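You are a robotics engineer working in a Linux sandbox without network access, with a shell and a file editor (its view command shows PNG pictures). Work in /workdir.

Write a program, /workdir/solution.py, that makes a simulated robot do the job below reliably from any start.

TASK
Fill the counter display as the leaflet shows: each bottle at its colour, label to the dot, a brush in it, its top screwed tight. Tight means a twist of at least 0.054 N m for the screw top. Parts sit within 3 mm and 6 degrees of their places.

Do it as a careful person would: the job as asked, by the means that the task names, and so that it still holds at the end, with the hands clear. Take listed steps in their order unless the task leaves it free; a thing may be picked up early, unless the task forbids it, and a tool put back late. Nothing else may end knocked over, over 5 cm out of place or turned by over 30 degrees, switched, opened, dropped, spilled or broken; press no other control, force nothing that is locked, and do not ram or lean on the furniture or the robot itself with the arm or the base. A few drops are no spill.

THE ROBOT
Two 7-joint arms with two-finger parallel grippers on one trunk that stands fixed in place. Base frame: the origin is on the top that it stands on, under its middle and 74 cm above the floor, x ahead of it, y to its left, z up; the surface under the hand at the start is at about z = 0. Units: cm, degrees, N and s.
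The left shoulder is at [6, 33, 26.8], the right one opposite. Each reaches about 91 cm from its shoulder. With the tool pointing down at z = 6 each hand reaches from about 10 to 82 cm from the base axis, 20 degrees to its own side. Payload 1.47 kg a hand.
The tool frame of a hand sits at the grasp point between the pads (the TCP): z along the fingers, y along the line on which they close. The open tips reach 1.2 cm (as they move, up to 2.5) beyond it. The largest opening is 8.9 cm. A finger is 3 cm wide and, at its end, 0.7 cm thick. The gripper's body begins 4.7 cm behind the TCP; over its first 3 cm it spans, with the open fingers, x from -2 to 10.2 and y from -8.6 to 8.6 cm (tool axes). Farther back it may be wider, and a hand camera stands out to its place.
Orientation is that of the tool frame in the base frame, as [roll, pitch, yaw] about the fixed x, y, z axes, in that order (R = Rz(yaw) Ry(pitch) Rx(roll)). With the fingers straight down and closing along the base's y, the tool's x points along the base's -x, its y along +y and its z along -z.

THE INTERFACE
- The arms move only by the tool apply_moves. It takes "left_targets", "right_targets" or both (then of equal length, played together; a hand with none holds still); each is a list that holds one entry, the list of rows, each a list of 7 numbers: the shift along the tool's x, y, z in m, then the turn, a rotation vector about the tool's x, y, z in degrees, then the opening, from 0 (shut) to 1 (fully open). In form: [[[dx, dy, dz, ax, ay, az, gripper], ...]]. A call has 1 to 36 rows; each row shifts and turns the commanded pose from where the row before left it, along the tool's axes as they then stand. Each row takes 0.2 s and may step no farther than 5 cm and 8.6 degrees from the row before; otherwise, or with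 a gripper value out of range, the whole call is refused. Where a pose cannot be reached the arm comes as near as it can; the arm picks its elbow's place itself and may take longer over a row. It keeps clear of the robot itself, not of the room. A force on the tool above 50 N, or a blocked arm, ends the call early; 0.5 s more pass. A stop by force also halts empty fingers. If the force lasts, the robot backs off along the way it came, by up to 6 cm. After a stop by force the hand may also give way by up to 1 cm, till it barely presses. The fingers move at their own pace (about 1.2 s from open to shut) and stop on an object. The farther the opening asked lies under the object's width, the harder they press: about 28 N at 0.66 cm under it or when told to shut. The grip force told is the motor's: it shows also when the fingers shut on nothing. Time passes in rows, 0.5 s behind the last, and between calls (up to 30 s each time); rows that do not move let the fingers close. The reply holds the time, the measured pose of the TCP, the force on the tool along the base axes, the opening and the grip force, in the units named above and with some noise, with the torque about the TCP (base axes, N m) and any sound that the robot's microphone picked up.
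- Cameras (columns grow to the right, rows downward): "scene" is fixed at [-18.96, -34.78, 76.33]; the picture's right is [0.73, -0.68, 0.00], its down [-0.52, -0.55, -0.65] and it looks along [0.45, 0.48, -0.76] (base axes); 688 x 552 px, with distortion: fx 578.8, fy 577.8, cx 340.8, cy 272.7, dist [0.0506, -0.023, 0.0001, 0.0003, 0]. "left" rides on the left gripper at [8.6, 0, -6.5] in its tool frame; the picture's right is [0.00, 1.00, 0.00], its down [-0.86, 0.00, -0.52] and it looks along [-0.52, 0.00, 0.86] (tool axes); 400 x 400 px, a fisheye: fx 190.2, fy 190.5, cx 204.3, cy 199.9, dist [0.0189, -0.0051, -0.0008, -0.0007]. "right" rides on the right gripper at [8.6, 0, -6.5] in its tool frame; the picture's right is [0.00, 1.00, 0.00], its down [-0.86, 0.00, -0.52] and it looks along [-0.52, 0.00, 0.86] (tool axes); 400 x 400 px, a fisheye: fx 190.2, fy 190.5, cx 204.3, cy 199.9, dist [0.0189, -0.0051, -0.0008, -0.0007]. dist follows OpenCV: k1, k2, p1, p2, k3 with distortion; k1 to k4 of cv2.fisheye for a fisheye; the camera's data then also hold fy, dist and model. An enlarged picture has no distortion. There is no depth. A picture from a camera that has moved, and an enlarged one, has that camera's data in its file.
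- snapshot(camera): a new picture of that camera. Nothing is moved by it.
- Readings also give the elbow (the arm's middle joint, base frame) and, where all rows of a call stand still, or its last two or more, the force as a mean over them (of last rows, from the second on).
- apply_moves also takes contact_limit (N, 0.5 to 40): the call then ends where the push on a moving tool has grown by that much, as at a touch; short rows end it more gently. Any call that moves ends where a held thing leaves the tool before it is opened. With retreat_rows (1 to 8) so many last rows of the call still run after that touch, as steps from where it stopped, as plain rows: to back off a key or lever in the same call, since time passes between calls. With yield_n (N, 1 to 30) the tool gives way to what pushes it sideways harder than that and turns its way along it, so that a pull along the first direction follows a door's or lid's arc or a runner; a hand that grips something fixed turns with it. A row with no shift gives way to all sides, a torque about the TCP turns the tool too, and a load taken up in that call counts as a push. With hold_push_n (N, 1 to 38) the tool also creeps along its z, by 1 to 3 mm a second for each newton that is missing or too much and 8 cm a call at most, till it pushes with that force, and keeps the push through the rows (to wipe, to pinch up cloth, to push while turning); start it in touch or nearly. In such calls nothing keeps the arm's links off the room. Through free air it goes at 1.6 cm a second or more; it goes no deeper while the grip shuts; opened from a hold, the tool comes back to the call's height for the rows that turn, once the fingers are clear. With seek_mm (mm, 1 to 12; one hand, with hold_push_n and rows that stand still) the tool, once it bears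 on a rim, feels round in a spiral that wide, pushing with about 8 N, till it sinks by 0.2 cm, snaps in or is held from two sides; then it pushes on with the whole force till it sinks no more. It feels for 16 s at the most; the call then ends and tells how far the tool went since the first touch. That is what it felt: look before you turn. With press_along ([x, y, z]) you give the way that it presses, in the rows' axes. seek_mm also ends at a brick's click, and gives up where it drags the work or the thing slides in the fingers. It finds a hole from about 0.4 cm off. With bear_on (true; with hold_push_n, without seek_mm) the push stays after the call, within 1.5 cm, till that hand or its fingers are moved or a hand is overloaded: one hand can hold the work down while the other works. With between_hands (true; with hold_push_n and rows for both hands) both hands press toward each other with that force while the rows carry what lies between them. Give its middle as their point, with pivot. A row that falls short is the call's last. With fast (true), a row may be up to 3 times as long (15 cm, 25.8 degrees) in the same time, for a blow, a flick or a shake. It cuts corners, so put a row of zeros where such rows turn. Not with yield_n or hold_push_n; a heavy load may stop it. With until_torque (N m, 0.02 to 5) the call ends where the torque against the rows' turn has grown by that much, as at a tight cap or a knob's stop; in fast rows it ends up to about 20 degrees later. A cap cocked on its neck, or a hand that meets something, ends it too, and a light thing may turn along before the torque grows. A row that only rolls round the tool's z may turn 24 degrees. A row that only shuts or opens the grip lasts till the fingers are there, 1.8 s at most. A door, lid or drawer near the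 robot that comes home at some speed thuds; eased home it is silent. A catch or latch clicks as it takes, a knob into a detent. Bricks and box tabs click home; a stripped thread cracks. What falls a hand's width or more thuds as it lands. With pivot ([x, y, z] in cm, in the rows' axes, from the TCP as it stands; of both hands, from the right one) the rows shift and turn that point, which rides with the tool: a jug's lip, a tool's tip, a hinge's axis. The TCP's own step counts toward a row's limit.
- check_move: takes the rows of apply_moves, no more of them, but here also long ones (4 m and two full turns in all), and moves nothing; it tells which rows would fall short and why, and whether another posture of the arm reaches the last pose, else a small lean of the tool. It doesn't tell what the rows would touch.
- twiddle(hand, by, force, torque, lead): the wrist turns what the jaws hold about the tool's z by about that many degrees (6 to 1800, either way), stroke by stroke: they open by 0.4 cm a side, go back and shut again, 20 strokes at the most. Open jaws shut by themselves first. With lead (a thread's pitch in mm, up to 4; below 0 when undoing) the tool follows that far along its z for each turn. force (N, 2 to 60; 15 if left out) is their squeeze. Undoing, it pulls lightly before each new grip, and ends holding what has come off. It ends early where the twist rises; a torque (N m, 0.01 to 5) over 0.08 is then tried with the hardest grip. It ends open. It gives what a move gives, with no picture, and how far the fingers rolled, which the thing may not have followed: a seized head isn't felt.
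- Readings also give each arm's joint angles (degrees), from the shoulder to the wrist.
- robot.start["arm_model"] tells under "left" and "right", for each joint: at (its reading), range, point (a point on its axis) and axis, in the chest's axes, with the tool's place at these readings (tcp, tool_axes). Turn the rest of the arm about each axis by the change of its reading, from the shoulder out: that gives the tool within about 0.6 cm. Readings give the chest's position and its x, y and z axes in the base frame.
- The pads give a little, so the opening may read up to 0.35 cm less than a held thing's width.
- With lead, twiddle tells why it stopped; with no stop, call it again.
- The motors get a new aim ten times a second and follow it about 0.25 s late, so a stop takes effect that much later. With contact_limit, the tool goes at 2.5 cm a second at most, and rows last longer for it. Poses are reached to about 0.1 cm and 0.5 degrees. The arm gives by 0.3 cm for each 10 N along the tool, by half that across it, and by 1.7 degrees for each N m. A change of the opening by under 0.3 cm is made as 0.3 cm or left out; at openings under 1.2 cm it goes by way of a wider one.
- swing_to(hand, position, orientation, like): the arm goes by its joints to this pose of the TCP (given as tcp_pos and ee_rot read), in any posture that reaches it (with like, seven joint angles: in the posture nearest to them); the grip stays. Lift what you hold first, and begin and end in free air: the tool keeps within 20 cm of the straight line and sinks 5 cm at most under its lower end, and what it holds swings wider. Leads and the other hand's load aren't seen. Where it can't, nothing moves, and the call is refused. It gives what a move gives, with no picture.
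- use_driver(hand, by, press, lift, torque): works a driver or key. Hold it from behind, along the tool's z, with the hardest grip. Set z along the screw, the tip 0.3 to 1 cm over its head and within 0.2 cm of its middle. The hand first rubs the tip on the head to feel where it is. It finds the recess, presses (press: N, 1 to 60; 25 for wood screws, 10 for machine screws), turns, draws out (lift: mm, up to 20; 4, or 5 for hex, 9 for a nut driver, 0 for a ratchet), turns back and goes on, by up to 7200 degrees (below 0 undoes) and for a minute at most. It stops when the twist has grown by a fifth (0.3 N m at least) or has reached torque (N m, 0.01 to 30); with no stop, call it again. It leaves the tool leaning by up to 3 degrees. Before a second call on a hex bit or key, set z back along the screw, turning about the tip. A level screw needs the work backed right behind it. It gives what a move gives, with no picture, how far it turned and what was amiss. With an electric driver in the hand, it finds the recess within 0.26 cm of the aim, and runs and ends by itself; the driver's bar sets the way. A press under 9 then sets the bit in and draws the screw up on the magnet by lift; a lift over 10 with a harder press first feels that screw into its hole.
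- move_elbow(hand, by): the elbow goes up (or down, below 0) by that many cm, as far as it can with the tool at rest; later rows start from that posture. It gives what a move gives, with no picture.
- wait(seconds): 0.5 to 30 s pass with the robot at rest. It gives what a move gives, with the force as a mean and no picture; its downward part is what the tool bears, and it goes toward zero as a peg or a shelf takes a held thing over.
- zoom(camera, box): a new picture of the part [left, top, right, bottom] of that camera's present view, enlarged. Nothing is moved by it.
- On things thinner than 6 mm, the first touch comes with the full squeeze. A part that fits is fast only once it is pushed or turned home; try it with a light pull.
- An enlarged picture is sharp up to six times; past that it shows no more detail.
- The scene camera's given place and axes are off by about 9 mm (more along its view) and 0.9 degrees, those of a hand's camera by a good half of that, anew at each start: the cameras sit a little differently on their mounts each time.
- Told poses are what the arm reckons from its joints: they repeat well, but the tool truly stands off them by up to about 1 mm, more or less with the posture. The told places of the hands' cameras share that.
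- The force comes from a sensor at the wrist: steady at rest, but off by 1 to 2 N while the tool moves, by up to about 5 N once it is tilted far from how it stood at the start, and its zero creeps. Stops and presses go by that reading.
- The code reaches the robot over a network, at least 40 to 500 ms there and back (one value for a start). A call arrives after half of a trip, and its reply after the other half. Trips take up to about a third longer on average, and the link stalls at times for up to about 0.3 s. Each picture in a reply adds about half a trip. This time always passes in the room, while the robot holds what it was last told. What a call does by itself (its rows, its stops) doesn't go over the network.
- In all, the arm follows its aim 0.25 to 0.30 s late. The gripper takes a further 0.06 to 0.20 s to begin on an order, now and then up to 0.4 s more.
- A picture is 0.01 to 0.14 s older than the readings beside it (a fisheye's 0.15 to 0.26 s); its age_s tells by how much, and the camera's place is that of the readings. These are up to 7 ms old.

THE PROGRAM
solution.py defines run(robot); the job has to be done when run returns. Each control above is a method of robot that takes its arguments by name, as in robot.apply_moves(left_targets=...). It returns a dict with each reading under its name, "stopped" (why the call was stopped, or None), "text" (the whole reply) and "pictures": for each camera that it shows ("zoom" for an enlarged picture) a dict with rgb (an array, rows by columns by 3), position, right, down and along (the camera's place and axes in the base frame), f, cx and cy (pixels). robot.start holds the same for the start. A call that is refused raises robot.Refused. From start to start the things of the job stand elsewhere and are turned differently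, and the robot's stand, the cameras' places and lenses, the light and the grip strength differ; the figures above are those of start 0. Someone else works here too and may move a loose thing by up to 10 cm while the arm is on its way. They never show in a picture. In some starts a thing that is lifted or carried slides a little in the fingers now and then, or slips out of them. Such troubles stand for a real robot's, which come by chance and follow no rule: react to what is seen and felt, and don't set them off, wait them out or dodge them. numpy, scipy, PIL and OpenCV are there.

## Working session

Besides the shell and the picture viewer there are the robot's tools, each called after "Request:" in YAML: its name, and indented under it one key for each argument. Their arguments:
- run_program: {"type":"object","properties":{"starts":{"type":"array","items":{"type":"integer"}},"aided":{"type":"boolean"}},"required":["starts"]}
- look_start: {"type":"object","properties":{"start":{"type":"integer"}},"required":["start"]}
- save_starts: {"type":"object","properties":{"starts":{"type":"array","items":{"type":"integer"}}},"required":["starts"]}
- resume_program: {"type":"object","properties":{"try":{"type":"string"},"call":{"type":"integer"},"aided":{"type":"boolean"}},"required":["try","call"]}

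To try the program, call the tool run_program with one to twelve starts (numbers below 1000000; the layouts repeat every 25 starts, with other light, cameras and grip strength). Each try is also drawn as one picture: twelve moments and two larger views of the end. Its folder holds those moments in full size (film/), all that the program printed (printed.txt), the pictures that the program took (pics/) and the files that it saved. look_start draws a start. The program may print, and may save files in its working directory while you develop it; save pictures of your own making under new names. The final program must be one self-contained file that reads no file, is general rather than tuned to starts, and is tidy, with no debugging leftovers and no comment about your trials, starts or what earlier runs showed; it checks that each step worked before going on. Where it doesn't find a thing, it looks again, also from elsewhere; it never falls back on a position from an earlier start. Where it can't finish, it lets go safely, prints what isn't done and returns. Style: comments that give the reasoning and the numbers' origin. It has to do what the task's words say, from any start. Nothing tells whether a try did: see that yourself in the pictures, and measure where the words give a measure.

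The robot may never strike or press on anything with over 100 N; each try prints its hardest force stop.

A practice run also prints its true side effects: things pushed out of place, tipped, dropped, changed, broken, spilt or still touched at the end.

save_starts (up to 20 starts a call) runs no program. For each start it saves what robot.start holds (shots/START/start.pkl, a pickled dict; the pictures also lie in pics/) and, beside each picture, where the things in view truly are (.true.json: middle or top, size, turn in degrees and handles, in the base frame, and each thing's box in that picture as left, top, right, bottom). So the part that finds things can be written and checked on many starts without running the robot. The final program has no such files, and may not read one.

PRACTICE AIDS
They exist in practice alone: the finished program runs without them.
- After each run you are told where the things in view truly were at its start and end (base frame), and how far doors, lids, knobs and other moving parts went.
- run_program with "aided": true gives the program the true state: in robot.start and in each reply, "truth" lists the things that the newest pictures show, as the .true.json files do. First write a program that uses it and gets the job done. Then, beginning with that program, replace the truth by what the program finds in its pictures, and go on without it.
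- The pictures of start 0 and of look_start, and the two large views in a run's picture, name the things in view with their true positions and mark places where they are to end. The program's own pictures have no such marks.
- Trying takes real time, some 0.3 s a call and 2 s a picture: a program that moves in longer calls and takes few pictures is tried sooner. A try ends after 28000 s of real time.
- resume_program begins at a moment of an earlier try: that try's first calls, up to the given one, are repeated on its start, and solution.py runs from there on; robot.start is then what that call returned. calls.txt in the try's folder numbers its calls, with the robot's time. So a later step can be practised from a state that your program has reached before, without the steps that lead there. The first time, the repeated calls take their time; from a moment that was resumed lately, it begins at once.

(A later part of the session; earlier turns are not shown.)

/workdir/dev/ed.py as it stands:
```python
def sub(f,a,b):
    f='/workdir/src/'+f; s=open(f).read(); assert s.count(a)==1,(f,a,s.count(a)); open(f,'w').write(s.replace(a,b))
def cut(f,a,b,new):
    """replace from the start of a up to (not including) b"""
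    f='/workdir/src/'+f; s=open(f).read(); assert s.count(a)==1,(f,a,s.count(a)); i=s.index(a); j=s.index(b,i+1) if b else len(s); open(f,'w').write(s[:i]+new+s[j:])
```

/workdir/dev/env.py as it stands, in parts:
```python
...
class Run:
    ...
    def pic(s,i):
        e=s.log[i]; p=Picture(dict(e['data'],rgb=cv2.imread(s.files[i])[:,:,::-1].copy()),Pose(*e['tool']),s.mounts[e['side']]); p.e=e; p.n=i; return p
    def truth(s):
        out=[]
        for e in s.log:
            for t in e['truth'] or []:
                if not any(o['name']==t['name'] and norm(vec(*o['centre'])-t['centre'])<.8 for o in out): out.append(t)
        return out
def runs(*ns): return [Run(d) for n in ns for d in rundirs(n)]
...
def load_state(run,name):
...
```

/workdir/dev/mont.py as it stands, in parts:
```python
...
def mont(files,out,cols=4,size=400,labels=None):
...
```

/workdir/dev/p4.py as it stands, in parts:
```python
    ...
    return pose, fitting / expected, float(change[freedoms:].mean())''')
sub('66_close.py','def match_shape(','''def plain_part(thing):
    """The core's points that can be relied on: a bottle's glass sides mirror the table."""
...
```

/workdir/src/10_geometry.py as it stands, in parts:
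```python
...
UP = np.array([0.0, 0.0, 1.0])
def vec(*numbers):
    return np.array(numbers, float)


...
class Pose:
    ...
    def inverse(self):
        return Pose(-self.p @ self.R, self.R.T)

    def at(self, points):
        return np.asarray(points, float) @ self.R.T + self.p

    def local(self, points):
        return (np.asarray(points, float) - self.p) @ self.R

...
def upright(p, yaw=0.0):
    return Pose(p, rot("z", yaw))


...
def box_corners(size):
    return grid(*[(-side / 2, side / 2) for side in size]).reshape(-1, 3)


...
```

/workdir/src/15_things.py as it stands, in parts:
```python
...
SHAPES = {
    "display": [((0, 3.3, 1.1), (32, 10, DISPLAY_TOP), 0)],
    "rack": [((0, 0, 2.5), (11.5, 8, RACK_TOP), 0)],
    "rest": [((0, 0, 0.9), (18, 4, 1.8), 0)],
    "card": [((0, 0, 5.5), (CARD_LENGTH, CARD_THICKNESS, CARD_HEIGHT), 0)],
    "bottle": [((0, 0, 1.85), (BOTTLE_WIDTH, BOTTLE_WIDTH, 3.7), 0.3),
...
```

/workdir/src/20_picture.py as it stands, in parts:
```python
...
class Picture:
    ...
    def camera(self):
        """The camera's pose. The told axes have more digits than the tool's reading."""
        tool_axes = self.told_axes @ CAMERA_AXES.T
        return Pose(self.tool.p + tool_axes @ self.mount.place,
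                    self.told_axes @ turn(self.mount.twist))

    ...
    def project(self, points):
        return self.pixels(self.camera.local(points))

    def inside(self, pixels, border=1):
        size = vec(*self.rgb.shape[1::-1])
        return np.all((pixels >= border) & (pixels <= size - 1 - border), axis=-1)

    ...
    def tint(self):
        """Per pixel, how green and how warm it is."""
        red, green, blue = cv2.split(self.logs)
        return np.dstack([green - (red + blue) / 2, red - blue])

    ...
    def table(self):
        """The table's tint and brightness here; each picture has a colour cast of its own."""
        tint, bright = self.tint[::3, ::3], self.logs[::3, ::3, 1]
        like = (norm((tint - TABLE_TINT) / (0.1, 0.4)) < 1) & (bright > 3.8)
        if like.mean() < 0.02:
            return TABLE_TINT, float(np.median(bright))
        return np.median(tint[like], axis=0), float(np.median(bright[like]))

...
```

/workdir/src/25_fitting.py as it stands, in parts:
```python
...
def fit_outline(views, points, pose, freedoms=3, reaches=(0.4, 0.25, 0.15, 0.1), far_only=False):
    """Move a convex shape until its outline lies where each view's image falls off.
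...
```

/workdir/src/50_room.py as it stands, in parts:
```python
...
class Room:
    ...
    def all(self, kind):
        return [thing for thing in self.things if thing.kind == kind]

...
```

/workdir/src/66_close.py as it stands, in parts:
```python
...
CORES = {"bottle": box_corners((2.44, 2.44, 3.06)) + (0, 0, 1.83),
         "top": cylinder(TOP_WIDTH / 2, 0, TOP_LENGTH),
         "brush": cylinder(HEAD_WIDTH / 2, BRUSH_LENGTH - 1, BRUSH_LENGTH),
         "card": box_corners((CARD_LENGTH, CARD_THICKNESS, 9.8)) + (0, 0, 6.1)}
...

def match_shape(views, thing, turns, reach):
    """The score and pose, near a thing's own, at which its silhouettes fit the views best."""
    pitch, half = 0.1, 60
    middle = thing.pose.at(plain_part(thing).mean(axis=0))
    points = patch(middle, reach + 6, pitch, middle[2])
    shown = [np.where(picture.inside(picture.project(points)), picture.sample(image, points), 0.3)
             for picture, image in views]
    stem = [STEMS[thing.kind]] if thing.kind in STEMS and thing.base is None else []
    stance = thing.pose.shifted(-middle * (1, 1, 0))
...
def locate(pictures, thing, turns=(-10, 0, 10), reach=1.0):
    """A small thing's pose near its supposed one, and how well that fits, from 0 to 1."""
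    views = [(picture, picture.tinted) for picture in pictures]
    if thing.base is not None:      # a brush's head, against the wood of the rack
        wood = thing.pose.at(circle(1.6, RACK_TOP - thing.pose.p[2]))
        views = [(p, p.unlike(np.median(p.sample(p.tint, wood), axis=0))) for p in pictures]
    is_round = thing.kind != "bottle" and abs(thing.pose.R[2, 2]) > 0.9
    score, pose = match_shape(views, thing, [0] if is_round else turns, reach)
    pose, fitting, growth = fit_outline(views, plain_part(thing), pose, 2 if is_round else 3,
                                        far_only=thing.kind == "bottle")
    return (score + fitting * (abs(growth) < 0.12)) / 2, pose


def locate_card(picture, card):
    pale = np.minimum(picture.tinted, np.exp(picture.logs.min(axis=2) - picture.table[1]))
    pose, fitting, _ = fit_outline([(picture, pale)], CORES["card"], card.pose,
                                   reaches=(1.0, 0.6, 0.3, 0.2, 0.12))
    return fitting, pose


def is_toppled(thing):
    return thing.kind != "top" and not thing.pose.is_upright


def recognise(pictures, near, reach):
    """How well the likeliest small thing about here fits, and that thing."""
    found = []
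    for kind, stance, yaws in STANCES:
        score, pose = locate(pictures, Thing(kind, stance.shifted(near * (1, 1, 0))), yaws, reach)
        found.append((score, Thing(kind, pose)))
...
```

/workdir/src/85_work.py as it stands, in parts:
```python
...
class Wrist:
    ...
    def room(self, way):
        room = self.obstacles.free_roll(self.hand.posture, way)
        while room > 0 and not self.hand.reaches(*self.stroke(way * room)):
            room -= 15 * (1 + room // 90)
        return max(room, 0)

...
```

```bash
cd /workdir/dev; cat > c1.py <<'EOF'
from env import *
F=[];T=[]
for n in (28,29,35):
  for r in runs(n):
    for i,e in enumerate(r.log):
        if e['tag']=='close_up' and e['up']=='study' and e['args'][1]==11: F.append(r.files[i]); T.append('%d %d'%(r.n,i)); break
mont(F,'/workdir/view/a.png',6,300,T); print(len(F))
EOF
python3 c1.py; cat ../src/25_fitting.py ../src/20_picture.py; grep -h "confirm card" ../runs/02[89]*/trace.txt ../runs/035*/trace.txt | cut -c1-90
```

```text
19
# ======================================================================================
# Fitting shapes to pictures: first a coarse search, then their outlines
# ======================================================================================

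def circle(radius, z, count=24):
    a = np.linspace(0, 2 * np.pi, count, endpoint=False)
    return np.c_[radius * np.cos(a), radius * np.sin(a), np.full(count, z)]


def patch(middle, half, pitch, z):
    """A level square of points about a middle."""
    steps = pitch * np.arange(-round(half / pitch), round(half / pitch) + 1)
    return grid(middle[0] + steps, middle[1] + steps, [z])[:, :, 0]


def correlate(values, weights):
    return cv2.filter2D(values.astype(np.float32), -1, weights.astype(np.float32),
                        borderType=cv2.BORDER_CONSTANT)


def contrast(inside, outside):
    """Weights that give the mean of one region less the mean of another."""
    return inside / inside.sum() - outside / outside.sum()


def within(local, middle, half):
    return np.all(np.abs(local[..., :2] - middle) <= half, axis=-1)


def best_place(points, scores, yaws, near=None, reach=None):
    """The best score and its pose, from scores(yaw) on a patch of points."""
    barred = 0.0 if near is None else 1e6 * (norm(points[..., :2] - near[:2]) > reach)
    best = (-np.inf, None)
    for yaw in yaws:
        score = scores(yaw) - barred
        i = np.unravel_index(score.argmax(), score.shape)
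        if score[i] > best[0]:
            best = (float(score[i]), upright(points[i] * (1, 1, 0), yaw))
    return best


def outline(picture, points, count=64):
    """Points spread along the outline of a convex shape, and its normals in the picture."""
    pixels = picture.project(points)
    ring = cv2.convexHull(pixels.astype(np.float32), returnPoints=False)[:, 0]
    sides = np.roll(pixels[ring], -1, axis=0) - pixels[ring]
    ends = np.cumsum(norm(sides))
    places = (np.arange(count) + 0.5) / count * ends[-1]
    i = np.searchsorted(ends, places)
    share = ((ends[i] - places) / norm(sides[i]))[:, None]
    return (share * points[ring[i]] + (1 - share) * points[np.roll(ring, -1)[i]],
            unit(sides[i, ::-1] * (1, -1)))


def slide_on_table(pose, change, about):
    """Shift a pose along x and y and, with a third number, turn it about the vertical."""
    turned = rot("z", np.degrees(change[2]) if len(change) > 2 else 0.0)
    return Pose(about + turned @ (pose.p - about) + (change[0], change[1], 0), turned @ pose.R)


def fit_outline(views, points, pose, freedoms=3, reaches=(0.4, 0.25, 0.15, 0.1), far_only=False):
    """Move a convex shape until its outline lies where each view's image falls off.

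    views are pairs of a picture and an image of it that is high on the shape. Blur makes a
    shape look larger or smaller all round, so each view's outline may also grow. far_only
    leaves out the edges of an upper face under which the thing's side is seen.
    Gives the pose, the share of the outline that fits, and the growth.
    """
    for reach in reaches:
        about = pose.at(points.mean(axis=0))
        offsets = np.linspace(-reach, reach, 41)
        slopes, misses, strengths = [], [], []
        for index, (picture, image) in enumerate(views):
            edge, normals = outline(picture, pose.at(points))
            scale = picture.focal[0] / picture.camera.local(about)[2]    # pixels to the cm
            pixels = picture.project(edge)
            probes = pixels[:, None] + normals[:, None] * (offsets * scale)[:, None]
            apron = normals[:, None] * max(1.5, 0.04 * scale)
            fall = picture.read(image, probes - apron) - picture.read(image, probes + apron)
            seen = picture.inside(probes, 3).all(axis=1)
            if far_only:
                downward = picture.project(edge - UP) - pixels
                seen &= np.sum(downward * normals, axis=1) < 0.15 * scale
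            fall *= 1 - 0.3 * (offsets / reach) ** 2
            peak = np.maximum(fall - 0.7 * fall.max(axis=1, keepdims=True), 0) + 1e-9
            peak[np.abs(offsets - offsets[fall.argmax(axis=1), None]) > 0.08] = 0
            misses.append((peak @ offsets / peak.sum(axis=1))[seen])
            strengths.append(fall.max(axis=1)[seen])
            nudged = [slide_on_table(pose, change, about).at(pose.local(edge))
                      for change in 0.01 * np.eye(freedoms)]
            slope = [np.sum((picture.project(p) - pixels) * normals, axis=1) / (0.01 * scale)
                     for p in nudged]
            growth = np.tile(np.arange(len(views)) == index, (len(edge), 1))
            slopes.append(np.c_[np.transpose(slope), growth][seen])
        slopes, misses, strengths = map(np.concatenate, (slopes, misses, strengths))
        sharp = strengths > 0.12
        if sharp.sum() < 12:
            return pose, 0.0, 0.0
        weights = sharp * np.minimum(strengths, 0.4) / 0.4
        damping = np.diag([0.05] * freedoms + [3.0] * len(views))
        left = misses * 0
        for _ in range(5):
            robust = weights / (1 + (left / (0.2 * reach)) ** 2)
            change = np.linalg.solve(slopes.T * robust @ slopes + damping,
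                                     slopes.T @ (robust * misses))
            left = misses - slopes @ change
        pose = slide_on_table(pose, change[:freedoms], about)
    fitting = np.sum(sharp & (np.abs(left) < 0.6 * reach))
    expected = max(len(sharp), (24 if far_only else 40) * len(views))
    return pose, fitting / expected, float(change[freedoms:].mean())


# ======================================================================================
# Pictures
# ======================================================================================

# A hand camera's told place and axes (right, down, along) in the tool frame.
CAMERA_PLACE = vec(8.6, 0.0, -6.5)
CAMERA_AXES = rot("y", -31.13) @ rot("z", 90.0)

# The tints (see Picture.tint) of the green table and of grey under the room's light.
TABLE_TINT, GREY_TINT = vec(0.21, 0.06), vec(0.03, 0.15)


class Mount:
    """How a camera really sits on its hand: its place, and its turn from the told axes."""

    def __init__(self):
        self.place, self.twist = CAMERA_PLACE.copy(), np.zeros(3)


class Picture:
    """A hand camera's picture, whole (a fisheye) or enlarged (a pinhole)."""

    def __init__(self, data, tool, mount):
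        self.rgb, self.tool, self.mount = data["rgb"], tool, mount
        self.focal = vec(data["f"], data.get("fy", data["f"]))
        self.middle = vec(data["cx"], data["cy"])
        self.fisheye = data["dist"] if data.get("model") == "fisheye" else None
        u, _, vt = np.linalg.svd(vec(data["right"], data["down"], data["along"]).T)
        self.told_axes = u @ vt

    @property
    def camera(self):
        """The camera's pose. The told axes have more digits than the tool's reading."""
        tool_axes = self.told_axes @ CAMERA_AXES.T
        return Pose(self.tool.p + tool_axes @ self.mount.place,
                    self.told_axes @ turn(self.mount.twist))

    def pixels(self, v):
        """The pixels at which directions in the camera's frame appear."""
        if self.fisheye is None:
            return v[..., :2] / np.maximum(v[..., 2:], 1e-3) * self.focal + self.middle
        side = np.hypot(v[..., 0], v[..., 1]) + 1e-9
        angle = np.minimum(np.arctan2(side, v[..., 2]), 1.6)
        bent = angle * np.polyval([*self.fisheye[::-1], 1.0], angle * angle)
        return v[..., :2] * (bent / side)[..., None] * self.focal + self.middle

    def project(self, points):
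        return self.pixels(self.camera.local(points))

    def inside(self, pixels, border=1):
        size = vec(*self.rgb.shape[1::-1])
        return np.all((pixels >= border) & (pixels <= size - 1 - border), axis=-1)

    def read(self, image, pixels):
        """Interpolated values of an image of this picture's size; zero outside it."""
        flat = pixels.reshape(-1, 2).astype(np.float32)
        padded = np.resize(flat, (len(flat) // 1024 + 1, 1024, 2))   # remap takes no long rows
        values = cv2.remap(image, padded, None, cv2.INTER_LINEAR)
        values = values.reshape((-1,) + image.shape[2:])[:len(flat)]
        return values.reshape(pixels.shape[:-1] + image.shape[2:])

    def sample(self, image, points):
        return self.read(image, self.project(points))

    @cached_property
    def logs(self):
        """Logarithms of the colours: their differences don't change with the light."""
        return np.log(cv2.GaussianBlur(self.rgb.astype(np.float32), (0, 0), 0.8) + 10)

    @cached_property
    def tint(self):
        """Per pixel, how green and how warm it is."""
        red, green, blue = cv2.split(self.logs)
        return np.dstack([green - (red + blue) / 2, red - blue])

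    @cached_property
    def table(self):
        """The table's tint and brightness here; each picture has a colour cast of its own."""
        tint, bright = self.tint[::3, ::3], self.logs[::3, ::3, 1]
        like = (norm((tint - TABLE_TINT) / (0.1, 0.4)) < 1) & (bright > 3.8)
        if like.mean() < 0.02:
            return TABLE_TINT, float(np.median(bright))
        return np.median(tint[like], axis=0), float(np.median(bright[like]))

    def unlike(self, tint):
        """0 on a ground of this tint, in light or shade, and 1 on other colours or grey."""
        off = norm((self.tint - tint) / (0.2, 0.5))
        return np.clip((off - 0.2) / 0.6, 0, 1).astype(np.float32)

    @cached_property
    def tinted(self):
        return self.unlike(self.table[0])

    @cached_property
    def apart(self):
        """As tinted, for whole pictures: a small green thing shows mainly by being dark."""
        bright, weight = self.logs[..., 1], self.bare + 1e-3
        around = cv2.GaussianBlur(bright * weight, (0, 0), 8) / cv2.GaussianBlur(weight, (0, 0), 8)
        return np.maximum(self.tinted, np.clip((np.abs(around - bright) - 0.15) / 0.35, 0, 1))

    @cached_property
    def bare(self):
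        """1 where the table's tint is seen for certain; dark pixels have no sure tint."""
        bare = (self.tinted < 0.4) & (self.logs[..., 1] > 3.5)
        return cv2.morphologyEx(np.uint8(bare), cv2.MORPH_OPEN, np.ones((3, 3))).astype(np.float32)

    @cached_property
    def wood(self):
        """1 well inside the warm tint of wood; the margin drops the leaflet's small prints."""
        green, warm = cv2.split(np.float32(self.tint - self.table[0] + TABLE_TINT))
        wood = (warm > 0.45) & (green < 0.17) & (self.logs[..., 1] > 3.6)
        wood = cv2.morphologyEx(np.uint8(wood), cv2.MORPH_OPEN, np.ones((11, 11)))
        return cv2.erode(wood, np.ones((5, 5))).astype(np.float32)

    @cached_property
    def white(self):
        """The weakest colour, as a share of the brightest white in the picture."""
        weakest = cv2.GaussianBlur(self.rgb.min(axis=2).astype(np.float32), (0, 0), 0.7)
        return weakest / max(np.percentile(weakest, 99.5), 1.0)


1574 confirm card 0.81 [-0.53 -0.14 -0.  ] 0.35 0.82
1580 confirm card 0.62 [-0.16  0.05  0.  ] 0.2 0.91
1883 confirm card 0.67 [-0.24 -0.07 -0.  ] 1.45 0.82
1888 confirm card 0.98 [-0.05 -0.21  0.  ] 0.14 0.9
1602 confirm card 0.66 [-0.52 -0.08 -0.  ] 0.71 0.82
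1606 confirm card 0.98 [-0.13  0.16  0.  ] 0.4 0.9
1670 confirm card 0.7 [-0.08 -0.25 -0.  ] 1.35 0.82
1675 confirm card 0.91 [-0.12 -0.28  0.  ] 0.56 0.91
1762 confirm card 0.84 [-0.44  0.22 -0.  ] 0.18 0.82
1766 confirm card 0.98 [-0.09  0.13  0.  ] 0.26 0.9
1680 confirm card 0.78 [-0.12  0.14 -0.  ] 1.32 0.82
1684 confirm card 0.92 [0.01 0.12 0.  ] 0.17 0.91
1750 confirm card 0.84 [-0.2  -0.18 -0.  ] 1.26 0.82
1755 confirm card 1.0 [ 0.03 -0.11  0.  ] 0.1 0.91
2045 confirm card 0.86 [-0.2   0.01 -0.  ] 0.68 0.82
2050 confirm card 0.89 [-0.04 -0.11  0.  ] 0.29 0.92
1825 confirm card 0.69 [ 0.02 -0.02 -0.  ] 1.44 0.82
1829 confirm card 0.87 [-0.15 -0.06  0.  ] 0.7 0.91
1933 confirm card 0.88 [-0.39  0.05 -0.  ] 1.65 0.82
1940 confirm card 0.67 [ 0.01 -0.18  0.  ] 0.15 0.92
2223 confirm card 0.64 [-0.23 -0.09 -0.  ] 0.32 0.82
2236 confirm card 0.98 [0.1 0.2 0. ] 0.55 0.91
1848 confirm card 0.61 [-0.18  0.14 -0.  ] 0.27 0.82
1853 confirm card 1.0 [-0.14  0.02  0.  ] 0.72 0.91
1844 confirm card 0.52 [ 0.39 -0.02 -0.  ] 0.74 0.82
1868 confirm card 0.52 [ 0.39 -0.37 -0.  ] 0.82 0.82
1888 confirm card 0.52 [ 0.4  -0.35 -0.  ] 0.78 0.82
2042 confirm card 0.98 [-0.14 -0.19 -0.  ] 0.64 0.82
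2049 confirm card 1.0 [ 0.09 -0.12  0.  ] 0.08 0.91
1916 confirm card 0.39 [-0.2   0.52 -0.  ] 7.4 0.82
1942 confirm card 0.39 [-0.23  0.62 -0.  ] 8.56 0.82
1968 confirm card 0.38 [-0.21  0.63 -0.  ] 8.25 0.82
2125 confirm card 0.95 [-0.17  0.05 -0.  ] 1.88 0.82
2131 confirm card 0.89 [ 0.19 -0.43  0.  ] 0.09 0.91
1884 confirm card 0.67 [-0.3  -0.12 -0.  ] 0.81 0.82
1888 confirm card 0.97 [-0.06 -0.13  0.  ] 0.17 0.91
1745 confirm card 0.73 [-0.23 -0.21 -0.  ] 0.15 0.82
1750 confirm card 1.0 [-0.03 -0.02  0.  ] 0.27 0.91
1638 confirm card 0.45 [ 0.17  0.22 -0.  ] 8.06 0.82
1658 confirm card 0.52 [ 0.17  0.24 -0.  ] 4.05 0.82
1681 confirm card 0.41 [-0.12  0.23 -0.  ] 8.71 0.82
```

View /workdir/view/a.png

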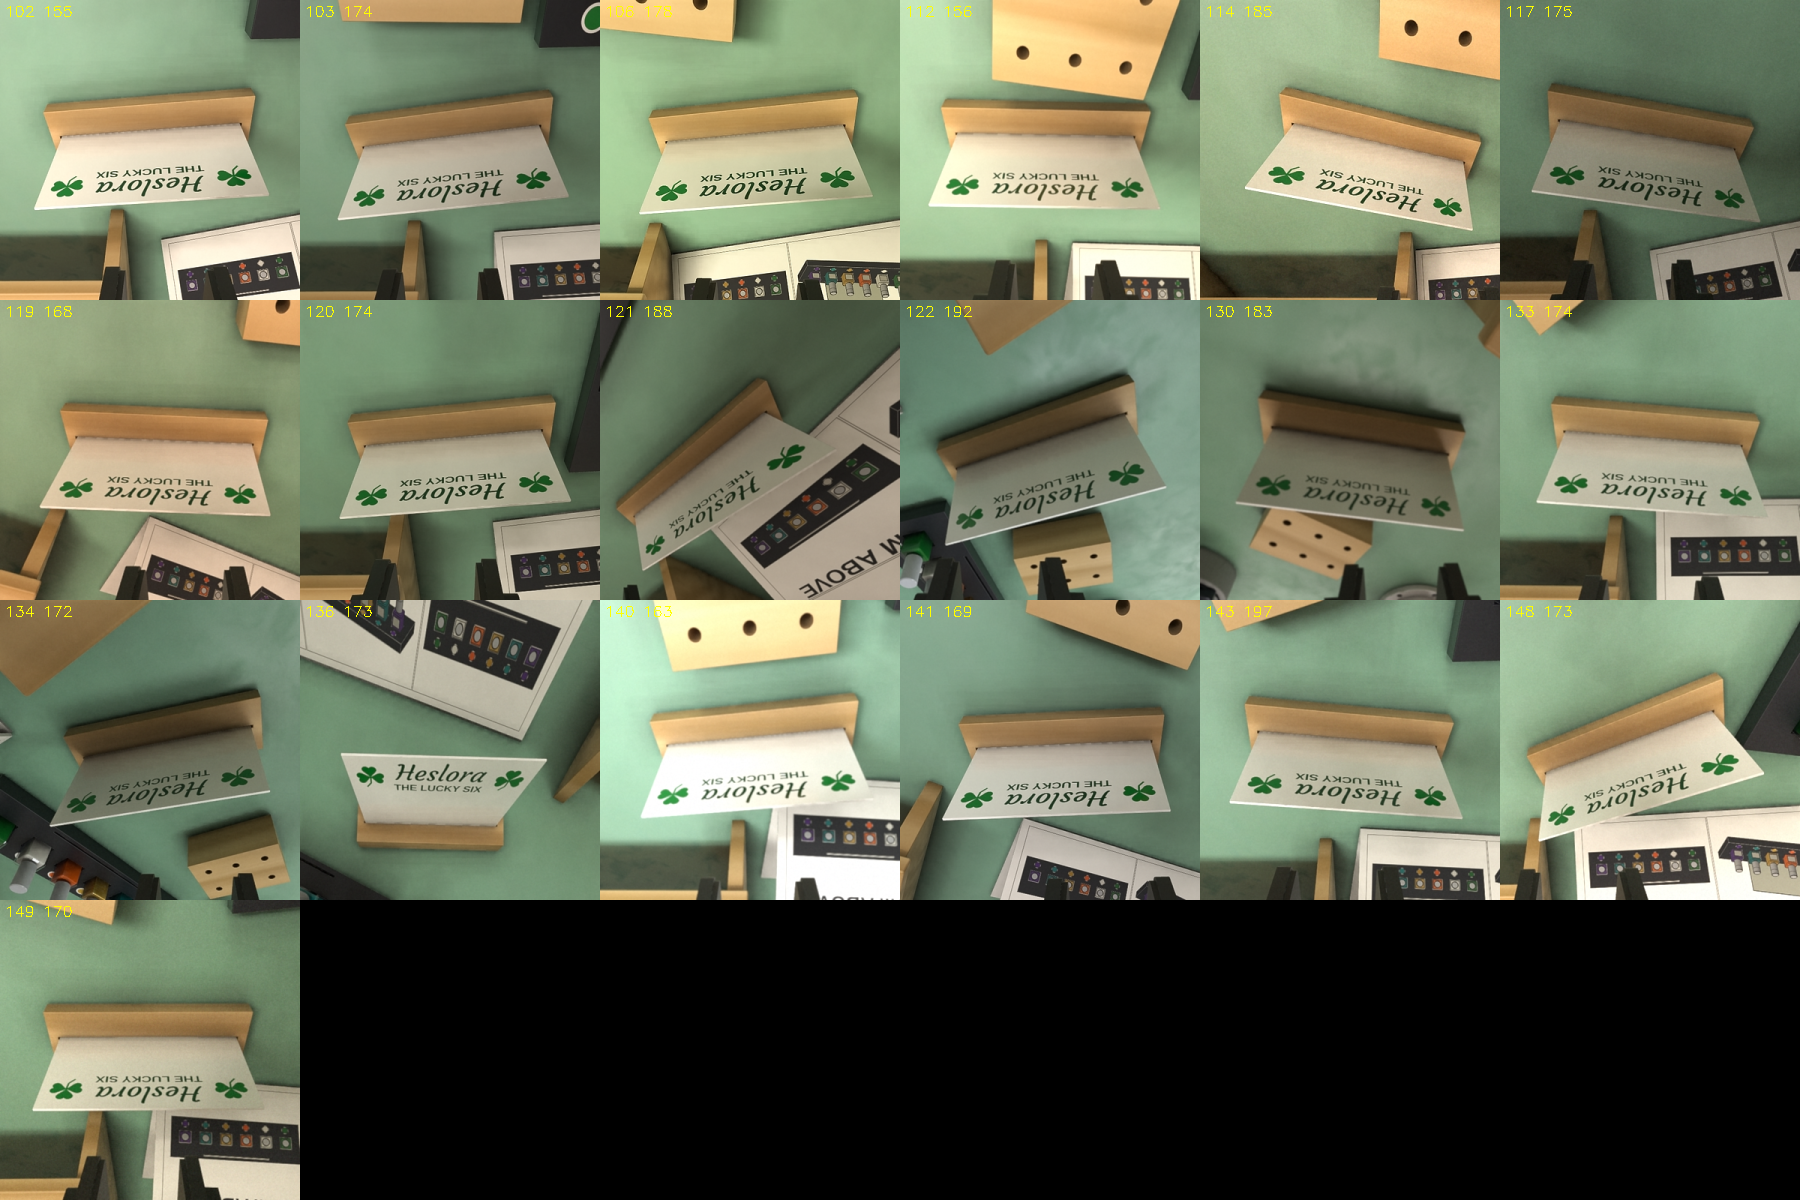

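```bash
cd /workdir/dev; cat > e6.py <<'EOF'
from ed import *
f='25_fitting.py'
sub(f,"def fit_outline(views, points, pose, freedoms=3, reaches=(0.4, 0.25, 0.15, 0.1), far_only=False):","def fit_outline(views, points, pose, freedoms=3, reaches=(0.4, 0.25, 0.15, 0.1), counts=None):")
sub(f,"""    shape look larger or smaller all round, so each view's outline may also grow. far_only
    leaves out the edges of an upper face under which the thing's side is seen.
""","""    shape look larger or smaller all round, so each view's outline may also grow.
    counts(picture, points, normals) may tell which parts of the outline are to be used.
""")
sub(f,"        slopes, misses, strengths = [], [], []\n","        slopes, misses, strengths, whole = [], [], [], 0\n")
cut(f,"            seen = picture.inside(probes, 3).all(axis=1)","            fall *= 1","""            used = counts(picture, edge, normals) if counts else np.full(len(edge), True)
            seen, whole = used & picture.inside(probes, 3).all(axis=1), whole + used.sum()
""")
cut(f,"    expected = max(len(sharp)","\n\n\n","""    return pose, fitting / max(len(sharp), 0.62 * whole), float(change[freedoms:].mean())""")
f='66_close.py'
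sub(f,"far_only=thing.kind == \"bottle\")","counts=far_edges if thing.kind == \"bottle\" else None)")
sub(f,"def match_shape(views",'''def far_edges(picture, points, normals):
    """The edges of an upper face, but for those under which the thing's side is seen."""
    downward = picture.project(points - UP) - picture.project(points)
    pixels_to_cm = picture.focal[0] / picture.camera.local(points)[:, 2]
    return np.sum(downward * normals, axis=1) < 0.15 * pixels_to_cm


def match_shape(views''')
cut(f,"def locate_card(picture, card):","def is_toppled",'''def locate_card(picture, card):
    """The card is found by its wooden rest, as its own white may stand against the leaflet."""
    def beside_card(picture, points, _):
        corners = picture.project(card.pose.at(CORES["card"]))
        hull = cv2.convexHull(np.float32(corners))
        return vec(*[cv2.pointPolygonTest(hull, pixel, True) < -8
                     for pixel in picture.project(points).tolist()]) > 0

    warm = np.clip((picture.tint[..., 1] - picture.table[0][1] - 0.15) / 0.35, 0, 1)
    middle, size, _ = SHAPES["rest"][0]
    pose, fitting, _ = fit_outline([(picture, np.float32(warm))], box_corners(size) + middle,
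                                   card.base.pose, 3, (1.0, 0.6, 0.3, 0.2, 0.12), beside_card)
    return fitting, pose @ card.base.pose.inverse() @ card.pose


''')
EOF
python3 e6.py; cat > c2.py <<'EOF'
from env import *
V=[];T=[]
for n in (28,29,35):
  for r in runs(n):
    job=load_state(r,'seen'); card=job.room.all('card')[0] if job.room.all('card') else None
    tr=[t for t in r.truth() if t['name']=='header card']
    for i,e in enumerate(r.log):
        if (e['tag']=='close_up' and e['up']=='study' and e['args'][1]==11) or (e['tag']=='take' and e['args'][1]==9):
            p=r.pic(i); s,pose=locate_card(p,card); t=tr[0]
            print(r.n,i,e['tag'],'%.2f'%s,'err',pose.local(t['centre'])[:2],'%.1f'%((pose.yaw-t['yaw']+90)%180-90),'prior',card.pose.local(t['centre'])[:2],'%.1f'%((card.pose.yaw-t['yaw']+90)%180-90),'tilt',t['tilt'])
            if e['tag']=='take': V.append(r.files[i]); T.append('%d %d'%(r.n,i))
mont(V,'/workdir/view/a.png',6,250,T)
EOF
python3 c2.py
```

```text
102 155 close_up 1.00 err [0.02 0.28] 0.2 prior [ 0.09 -0.41] 0.0 tilt 1
102 156 take 0.00 err [-0.73 -0.1 ] 0.3 prior [ 0.09 -0.41] 0.0 tilt 1
103 174 close_up 1.00 err [0.01 0.22] 0.3 prior [ 0.03 -0.18] -1.0 tilt 1
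103 175 take 0.00 err [-0.76 -0.16] 0.3 prior [ 0.03 -0.18] -1.0 tilt 1
106 178 close_up 1.00 err [0.01 0.12] 0.4 prior [ 0.02 -0.52] 0.0 tilt 1
106 179 take 0.00 err [-0.73 -0.25] 0.4 prior [ 0.02 -0.52] 0.0 tilt 1
112 156 close_up 1.00 err [0.02 0.21] -0.1 prior [0.22 0.02] -1.0 tilt 1
112 157 take 0.00 err [-0.74 -0.14] -0.1 prior [0.22 0.02] -1.0 tilt 1
114 185 close_up 1.00 err [0.08 0.34] -0.3 prior [-0.06 -0.31] 0.0 tilt 1
114 186 take 0.00 err [-0.71 -0.03] -0.3 prior [-0.06 -0.31] 0.0 tilt 1
117 175 close_up 1.00 err [0.07 0.29] 0.3 prior [-0.08 -0.02] -1.0 tilt 1
117 176 take 0.00 err [-0.7  -0.06] 0.3 prior [-0.08 -0.02] -1.0 tilt 1
119 168 close_up 1.00 err [0.03 0.22] 0.2 prior [ 0.11 -0.21] -1.0 tilt 1
119 169 take 0.00 err [-0.75 -0.22] 0.1 prior [ 0.11 -0.21] -1.0 tilt 1
120 174 close_up 1.00 err [0.06 0.21] 0.1 prior [ 0.01 -0.15] 1.0 tilt 1
120 175 take 0.00 err [-0.68 -0.14] 0.1 prior [ 0.01 -0.15] 1.0 tilt 1
121 188 close_up 1.00 err [0.03 0.19] 0.5 prior [ 0.07 -0.04] 1.0 tilt 1
121 189 take 0.00 err [ 0.75 -0.23] 0.2 prior [ 0.07 -0.04] 1.0 tilt 1
122 192 close_up 1.00 err [ 0.08 -0.67] 0.1 prior [ 0.13 -0.28] 2.0 tilt 1
122 193 take 0.00 err [ 0.8  -0.22] 0.1 prior [ 0.13 -0.28] 2.0 tilt 1
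130 183 close_up 0.92 err [-0.03 -0.7 ] 0.5 prior [-0.03 -0.06] 1.0 tilt 1
130 184 take 0.00 err [ 0.79 -0.29] 0.2 prior [-0.03 -0.06] 1.0 tilt 1
133 174 close_up 1.00 err [0.09 0.21] 0.1 prior [-0.   -0.17] -1.0 tilt 1
133 175 take 0.00 err [-0.67 -0.13] 0.0 prior [-0.   -0.17] -1.0 tilt 1
134 172 close_up 1.00 err [-0.03 -0.55] 0.2 prior [-0.13 -0.18] 1.0 tilt 1
134 178 close_up 1.00 err [-0.05 -0.56] 0.2 prior [-0.13 -0.18] 1.0 tilt 1
134 184 close_up 1.00 err [-0.02 -0.57] 0.2 prior [-0.13 -0.18] 1.0 tilt 1
136 173 close_up 1.00 err [-0.03  0.24] -0.4 prior [ 0.08 -0.13] -1.0 tilt 1
136 174 take 0.00 err [-0.8  -0.22] -0.5 prior [ 0.08 -0.13] -1.0 tilt 1
140 163 close_up 1.00 err [0.01 0.21] -0.2 prior [-0.03 -0.41] 0.0 tilt 1
140 169 close_up 1.00 err [0.03 0.23] -0.2 prior [-0.03 -0.41] 0.0 tilt 1
140 175 close_up 1.00 err [0.05 0.23] -0.2 prior [-0.03 -0.41] 0.0 tilt 1
141 169 close_up 1.00 err [0.16 0.31] -0.1 prior [ 0.02 -0.02] -2.0 tilt 1
141 170 take 0.00 err [-0.66 -0.1 ] -0.1 prior [ 0.02 -0.02] -2.0 tilt 1
143 197 close_up 1.00 err [0.08 0.09] -0.3 prior [ 0.19 -0.32] -1.0 tilt 1
143 198 take 0.00 err [-0.66 -0.24] -0.4 prior [ 0.19 -0.32] -1.0 tilt 1
148 173 close_up 1.00 err [0.07 0.25] -0.0 prior [ 0.16 -0.21] 0.0 tilt 1
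148 174 take 0.00 err [ 0.8  -0.18] -0.0 prior [ 0.16 -0.21] 0.0 tilt 1
149 170 close_up 1.00 err [0.12 0.16] 0.4 prior [ 0.23 -0.1 ] 3.0 tilt 1
149 176 close_up 1.00 err [0.14 0.16] 0.4 prior [ 0.23 -0.1 ] 3.0 tilt 1
149 182 close_up 1.00 err [0.13 0.2 ] 0.4 prior [ 0.23 -0.1 ] 3.0 tilt 1
```

View /workdir/view/a.png

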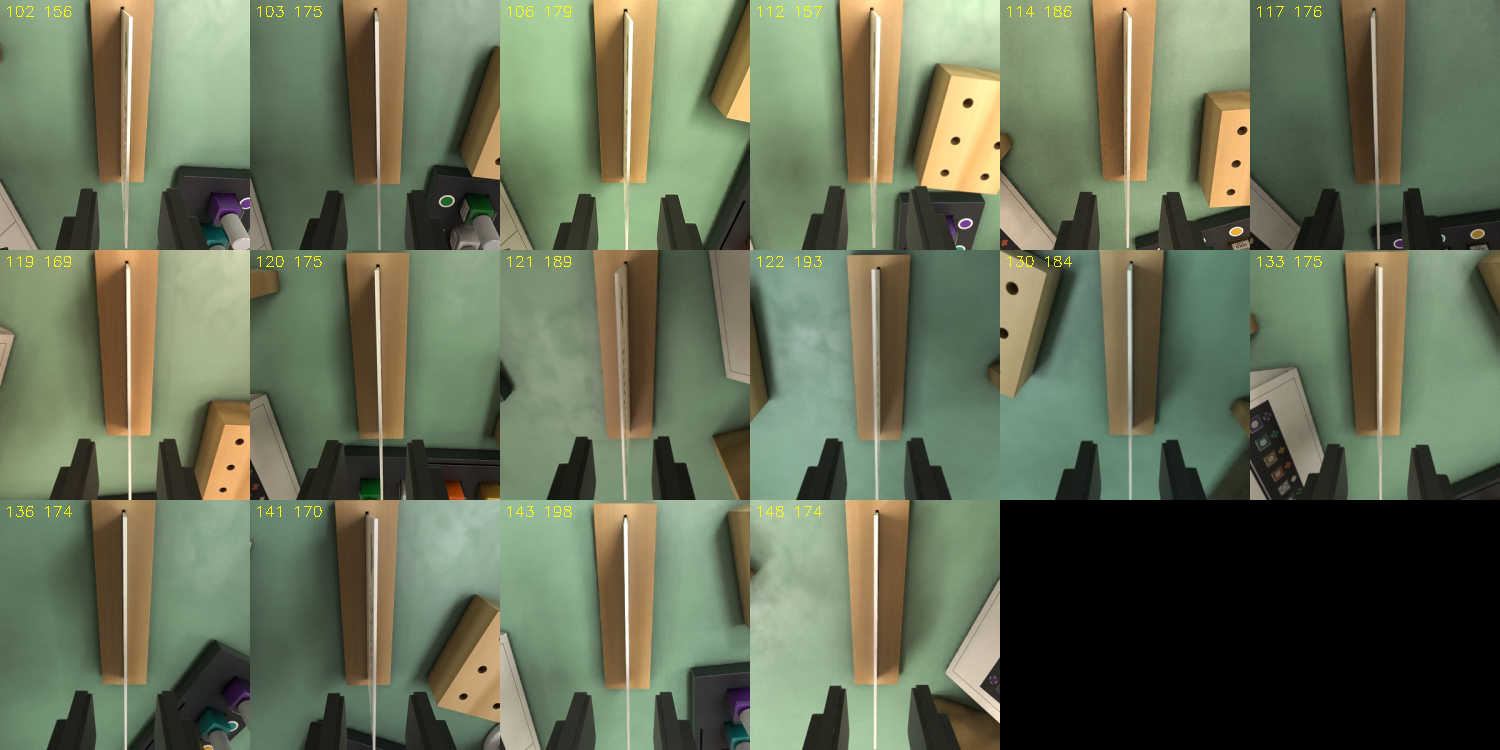

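```bash
cd /workdir/dev; cat > c3.py <<'EOF'
from env import *
D=[]
for n in (28,29,35):
  for r in runs(n):
    job=load_state(r,'seen'); card=job.room.all('card')[0] if job.room.all('card') else None
    tr=[t for t in r.truth() if t['name']=='header card']
    for i,e in enumerate(r.log):
        if (e['tag']=='close_up' and e['up']=='study' and e['args'][1]==11) or (e['tag']=='take' and e['args'][1]==9):
            t=tr[0]; yaw=card.pose.yaw+(t['yaw']-card.pose.yaw+90)%180-90
            D.append((r.n,e['tag'],r.pic(i),upright(vec(*t['centre'])*(1,1,0),yaw)))
print(set(t['name'] for t in r.truth()))
out=[]
for n,tag,p,pose in [d for d in D if d[0] in (102,122,130,136,148)]:
    im=p.rgb[:,:,::-1].copy(); c=p.project(pose.at(box_corners((18,4,1.8))+(0,0,.9)))
    for a,b in itertools.combinations(range(8),2):
        if bin(a^b).count('1')==1: cv2.line(im,tuple(np.int32(c[a])),tuple(np.int32(c[b])),(0,0,255),1)
    f='/tmp/o%d.png'%len(out); cv2.imwrite(f,im); out.append(f)
mont(out,'/workdir/view/a.png',4,440,['']*len(out))
EOF
python3 c3.py; cat ../src/65_map.py
```

```text
{'square bottle', 'counter display', 'bottle brush insert', 'screw top', 'header card'}
# ======================================================================================
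# A map of the table from many whole pictures
# ======================================================================================

class TableMap:
    """Where something stands: a place that looks bare from a few sides is empty."""

    PITCH = 0.33

    def __init__(self, pictures, xs=(-12, 56), ys=(-95, 95)):
        self.points = grid(np.arange(*xs, self.PITCH), np.arange(*ys, self.PITCH), [0])[:, :, 0]
        # Lying tops show at the lower level, and white bottles best at the upper one.
        self.sharp, self.low = self.level(pictures, 1.0)
        _, self.high = self.level(pictures, 2.4)

    def level(self, pictures, z):
        """The least that any view shows, and the mean of the three tenths that show least."""
        views = np.full((len(pictures) + 1,) + self.points.shape[:2], np.nan, np.float32)
        for view, picture in zip(views, pictures):
            v = picture.camera.local(self.points + UP * z)
            seen = (v[..., 2] > 0.52 * norm(v)) & (norm(v) < 62)
            view[seen] = picture.read(picture.apart, picture.pixels(v[seen]))
        count = np.maximum(np.isfinite(views).sum(axis=0) * 3 // 10, 1)
        sums = np.cumsum(np.sort(np.nan_to_num(views, nan=1.0), axis=0), axis=0)
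        return sums[0], np.take_along_axis(sums, count[None] - 1, axis=0)[0] / count

    def explained(self, things, margin):
        """The cells that belong to the robot or to one of these things."""
        solids = Solids(FIXTURES + [box for thing in things for box in thing.boxes()])
        return np.array([np.minimum(solids.distance(row + UP), solids.distance(row + 3 * UP))
                         for row in self.points]) < margin

    def find_block(self, kind, things, near=None, reach=None):
        """The pose of the rack or of the card's rest, by its footprint; or None."""
        half = vec(*SHAPES[kind][0][1][:2]) / 2
        # Less one, so that the space beyond the map counts as filled.
        unexplained = np.minimum(1.5 * self.sharp, 1) * ~self.explained(things, 0.6) - 1
        kernel = patch((0, 0), half[0] + 3.5, self.PITCH, 0)

        def scores(yaw):
            local = kernel @ rot("z", yaw)
            rim = within(local, 0, half + 1.7) & ~within(local, 0, half + 0.3)
            return correlate(unexplained, contrast(within(local, 0, half), rim))

        score, pose = best_place(self.points, scores, range(-180, 0, 2), near, reach)
        dbg("block", kind, score, pose.p, pose.yaw)  # DBG
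        return pose if score > 0.62 else None

    def spots(self, things):
        """Scores and places of small things that aren't among these, the likeliest first."""
        there = np.maximum(self.low, self.high) * ~self.explained(things, 0.7)
        radius = norm(patch((0, 0), 3.4, self.PITCH, 0))
        score = correlate(there - 1, contrast(radius < 0.95, (radius > 2.4) & (radius < 3.4)))
        # The table's edges and the furniture are no small things.
        disc = np.uint8(radius < 3.4)
        broad = cv2.morphologyEx(np.uint8(there > 0.5), cv2.MORPH_OPEN, disc, borderValue=1)
        score *= 1 - 0.7 * cv2.dilate(broad, np.ones((9, 9)))
        peaks = (score == ndimage.maximum_filter(score, 9)) & (score > 0.12)
        return sorted(zip(score[peaks], self.points[peaks]), key=lambda spot: -spot[0])
```

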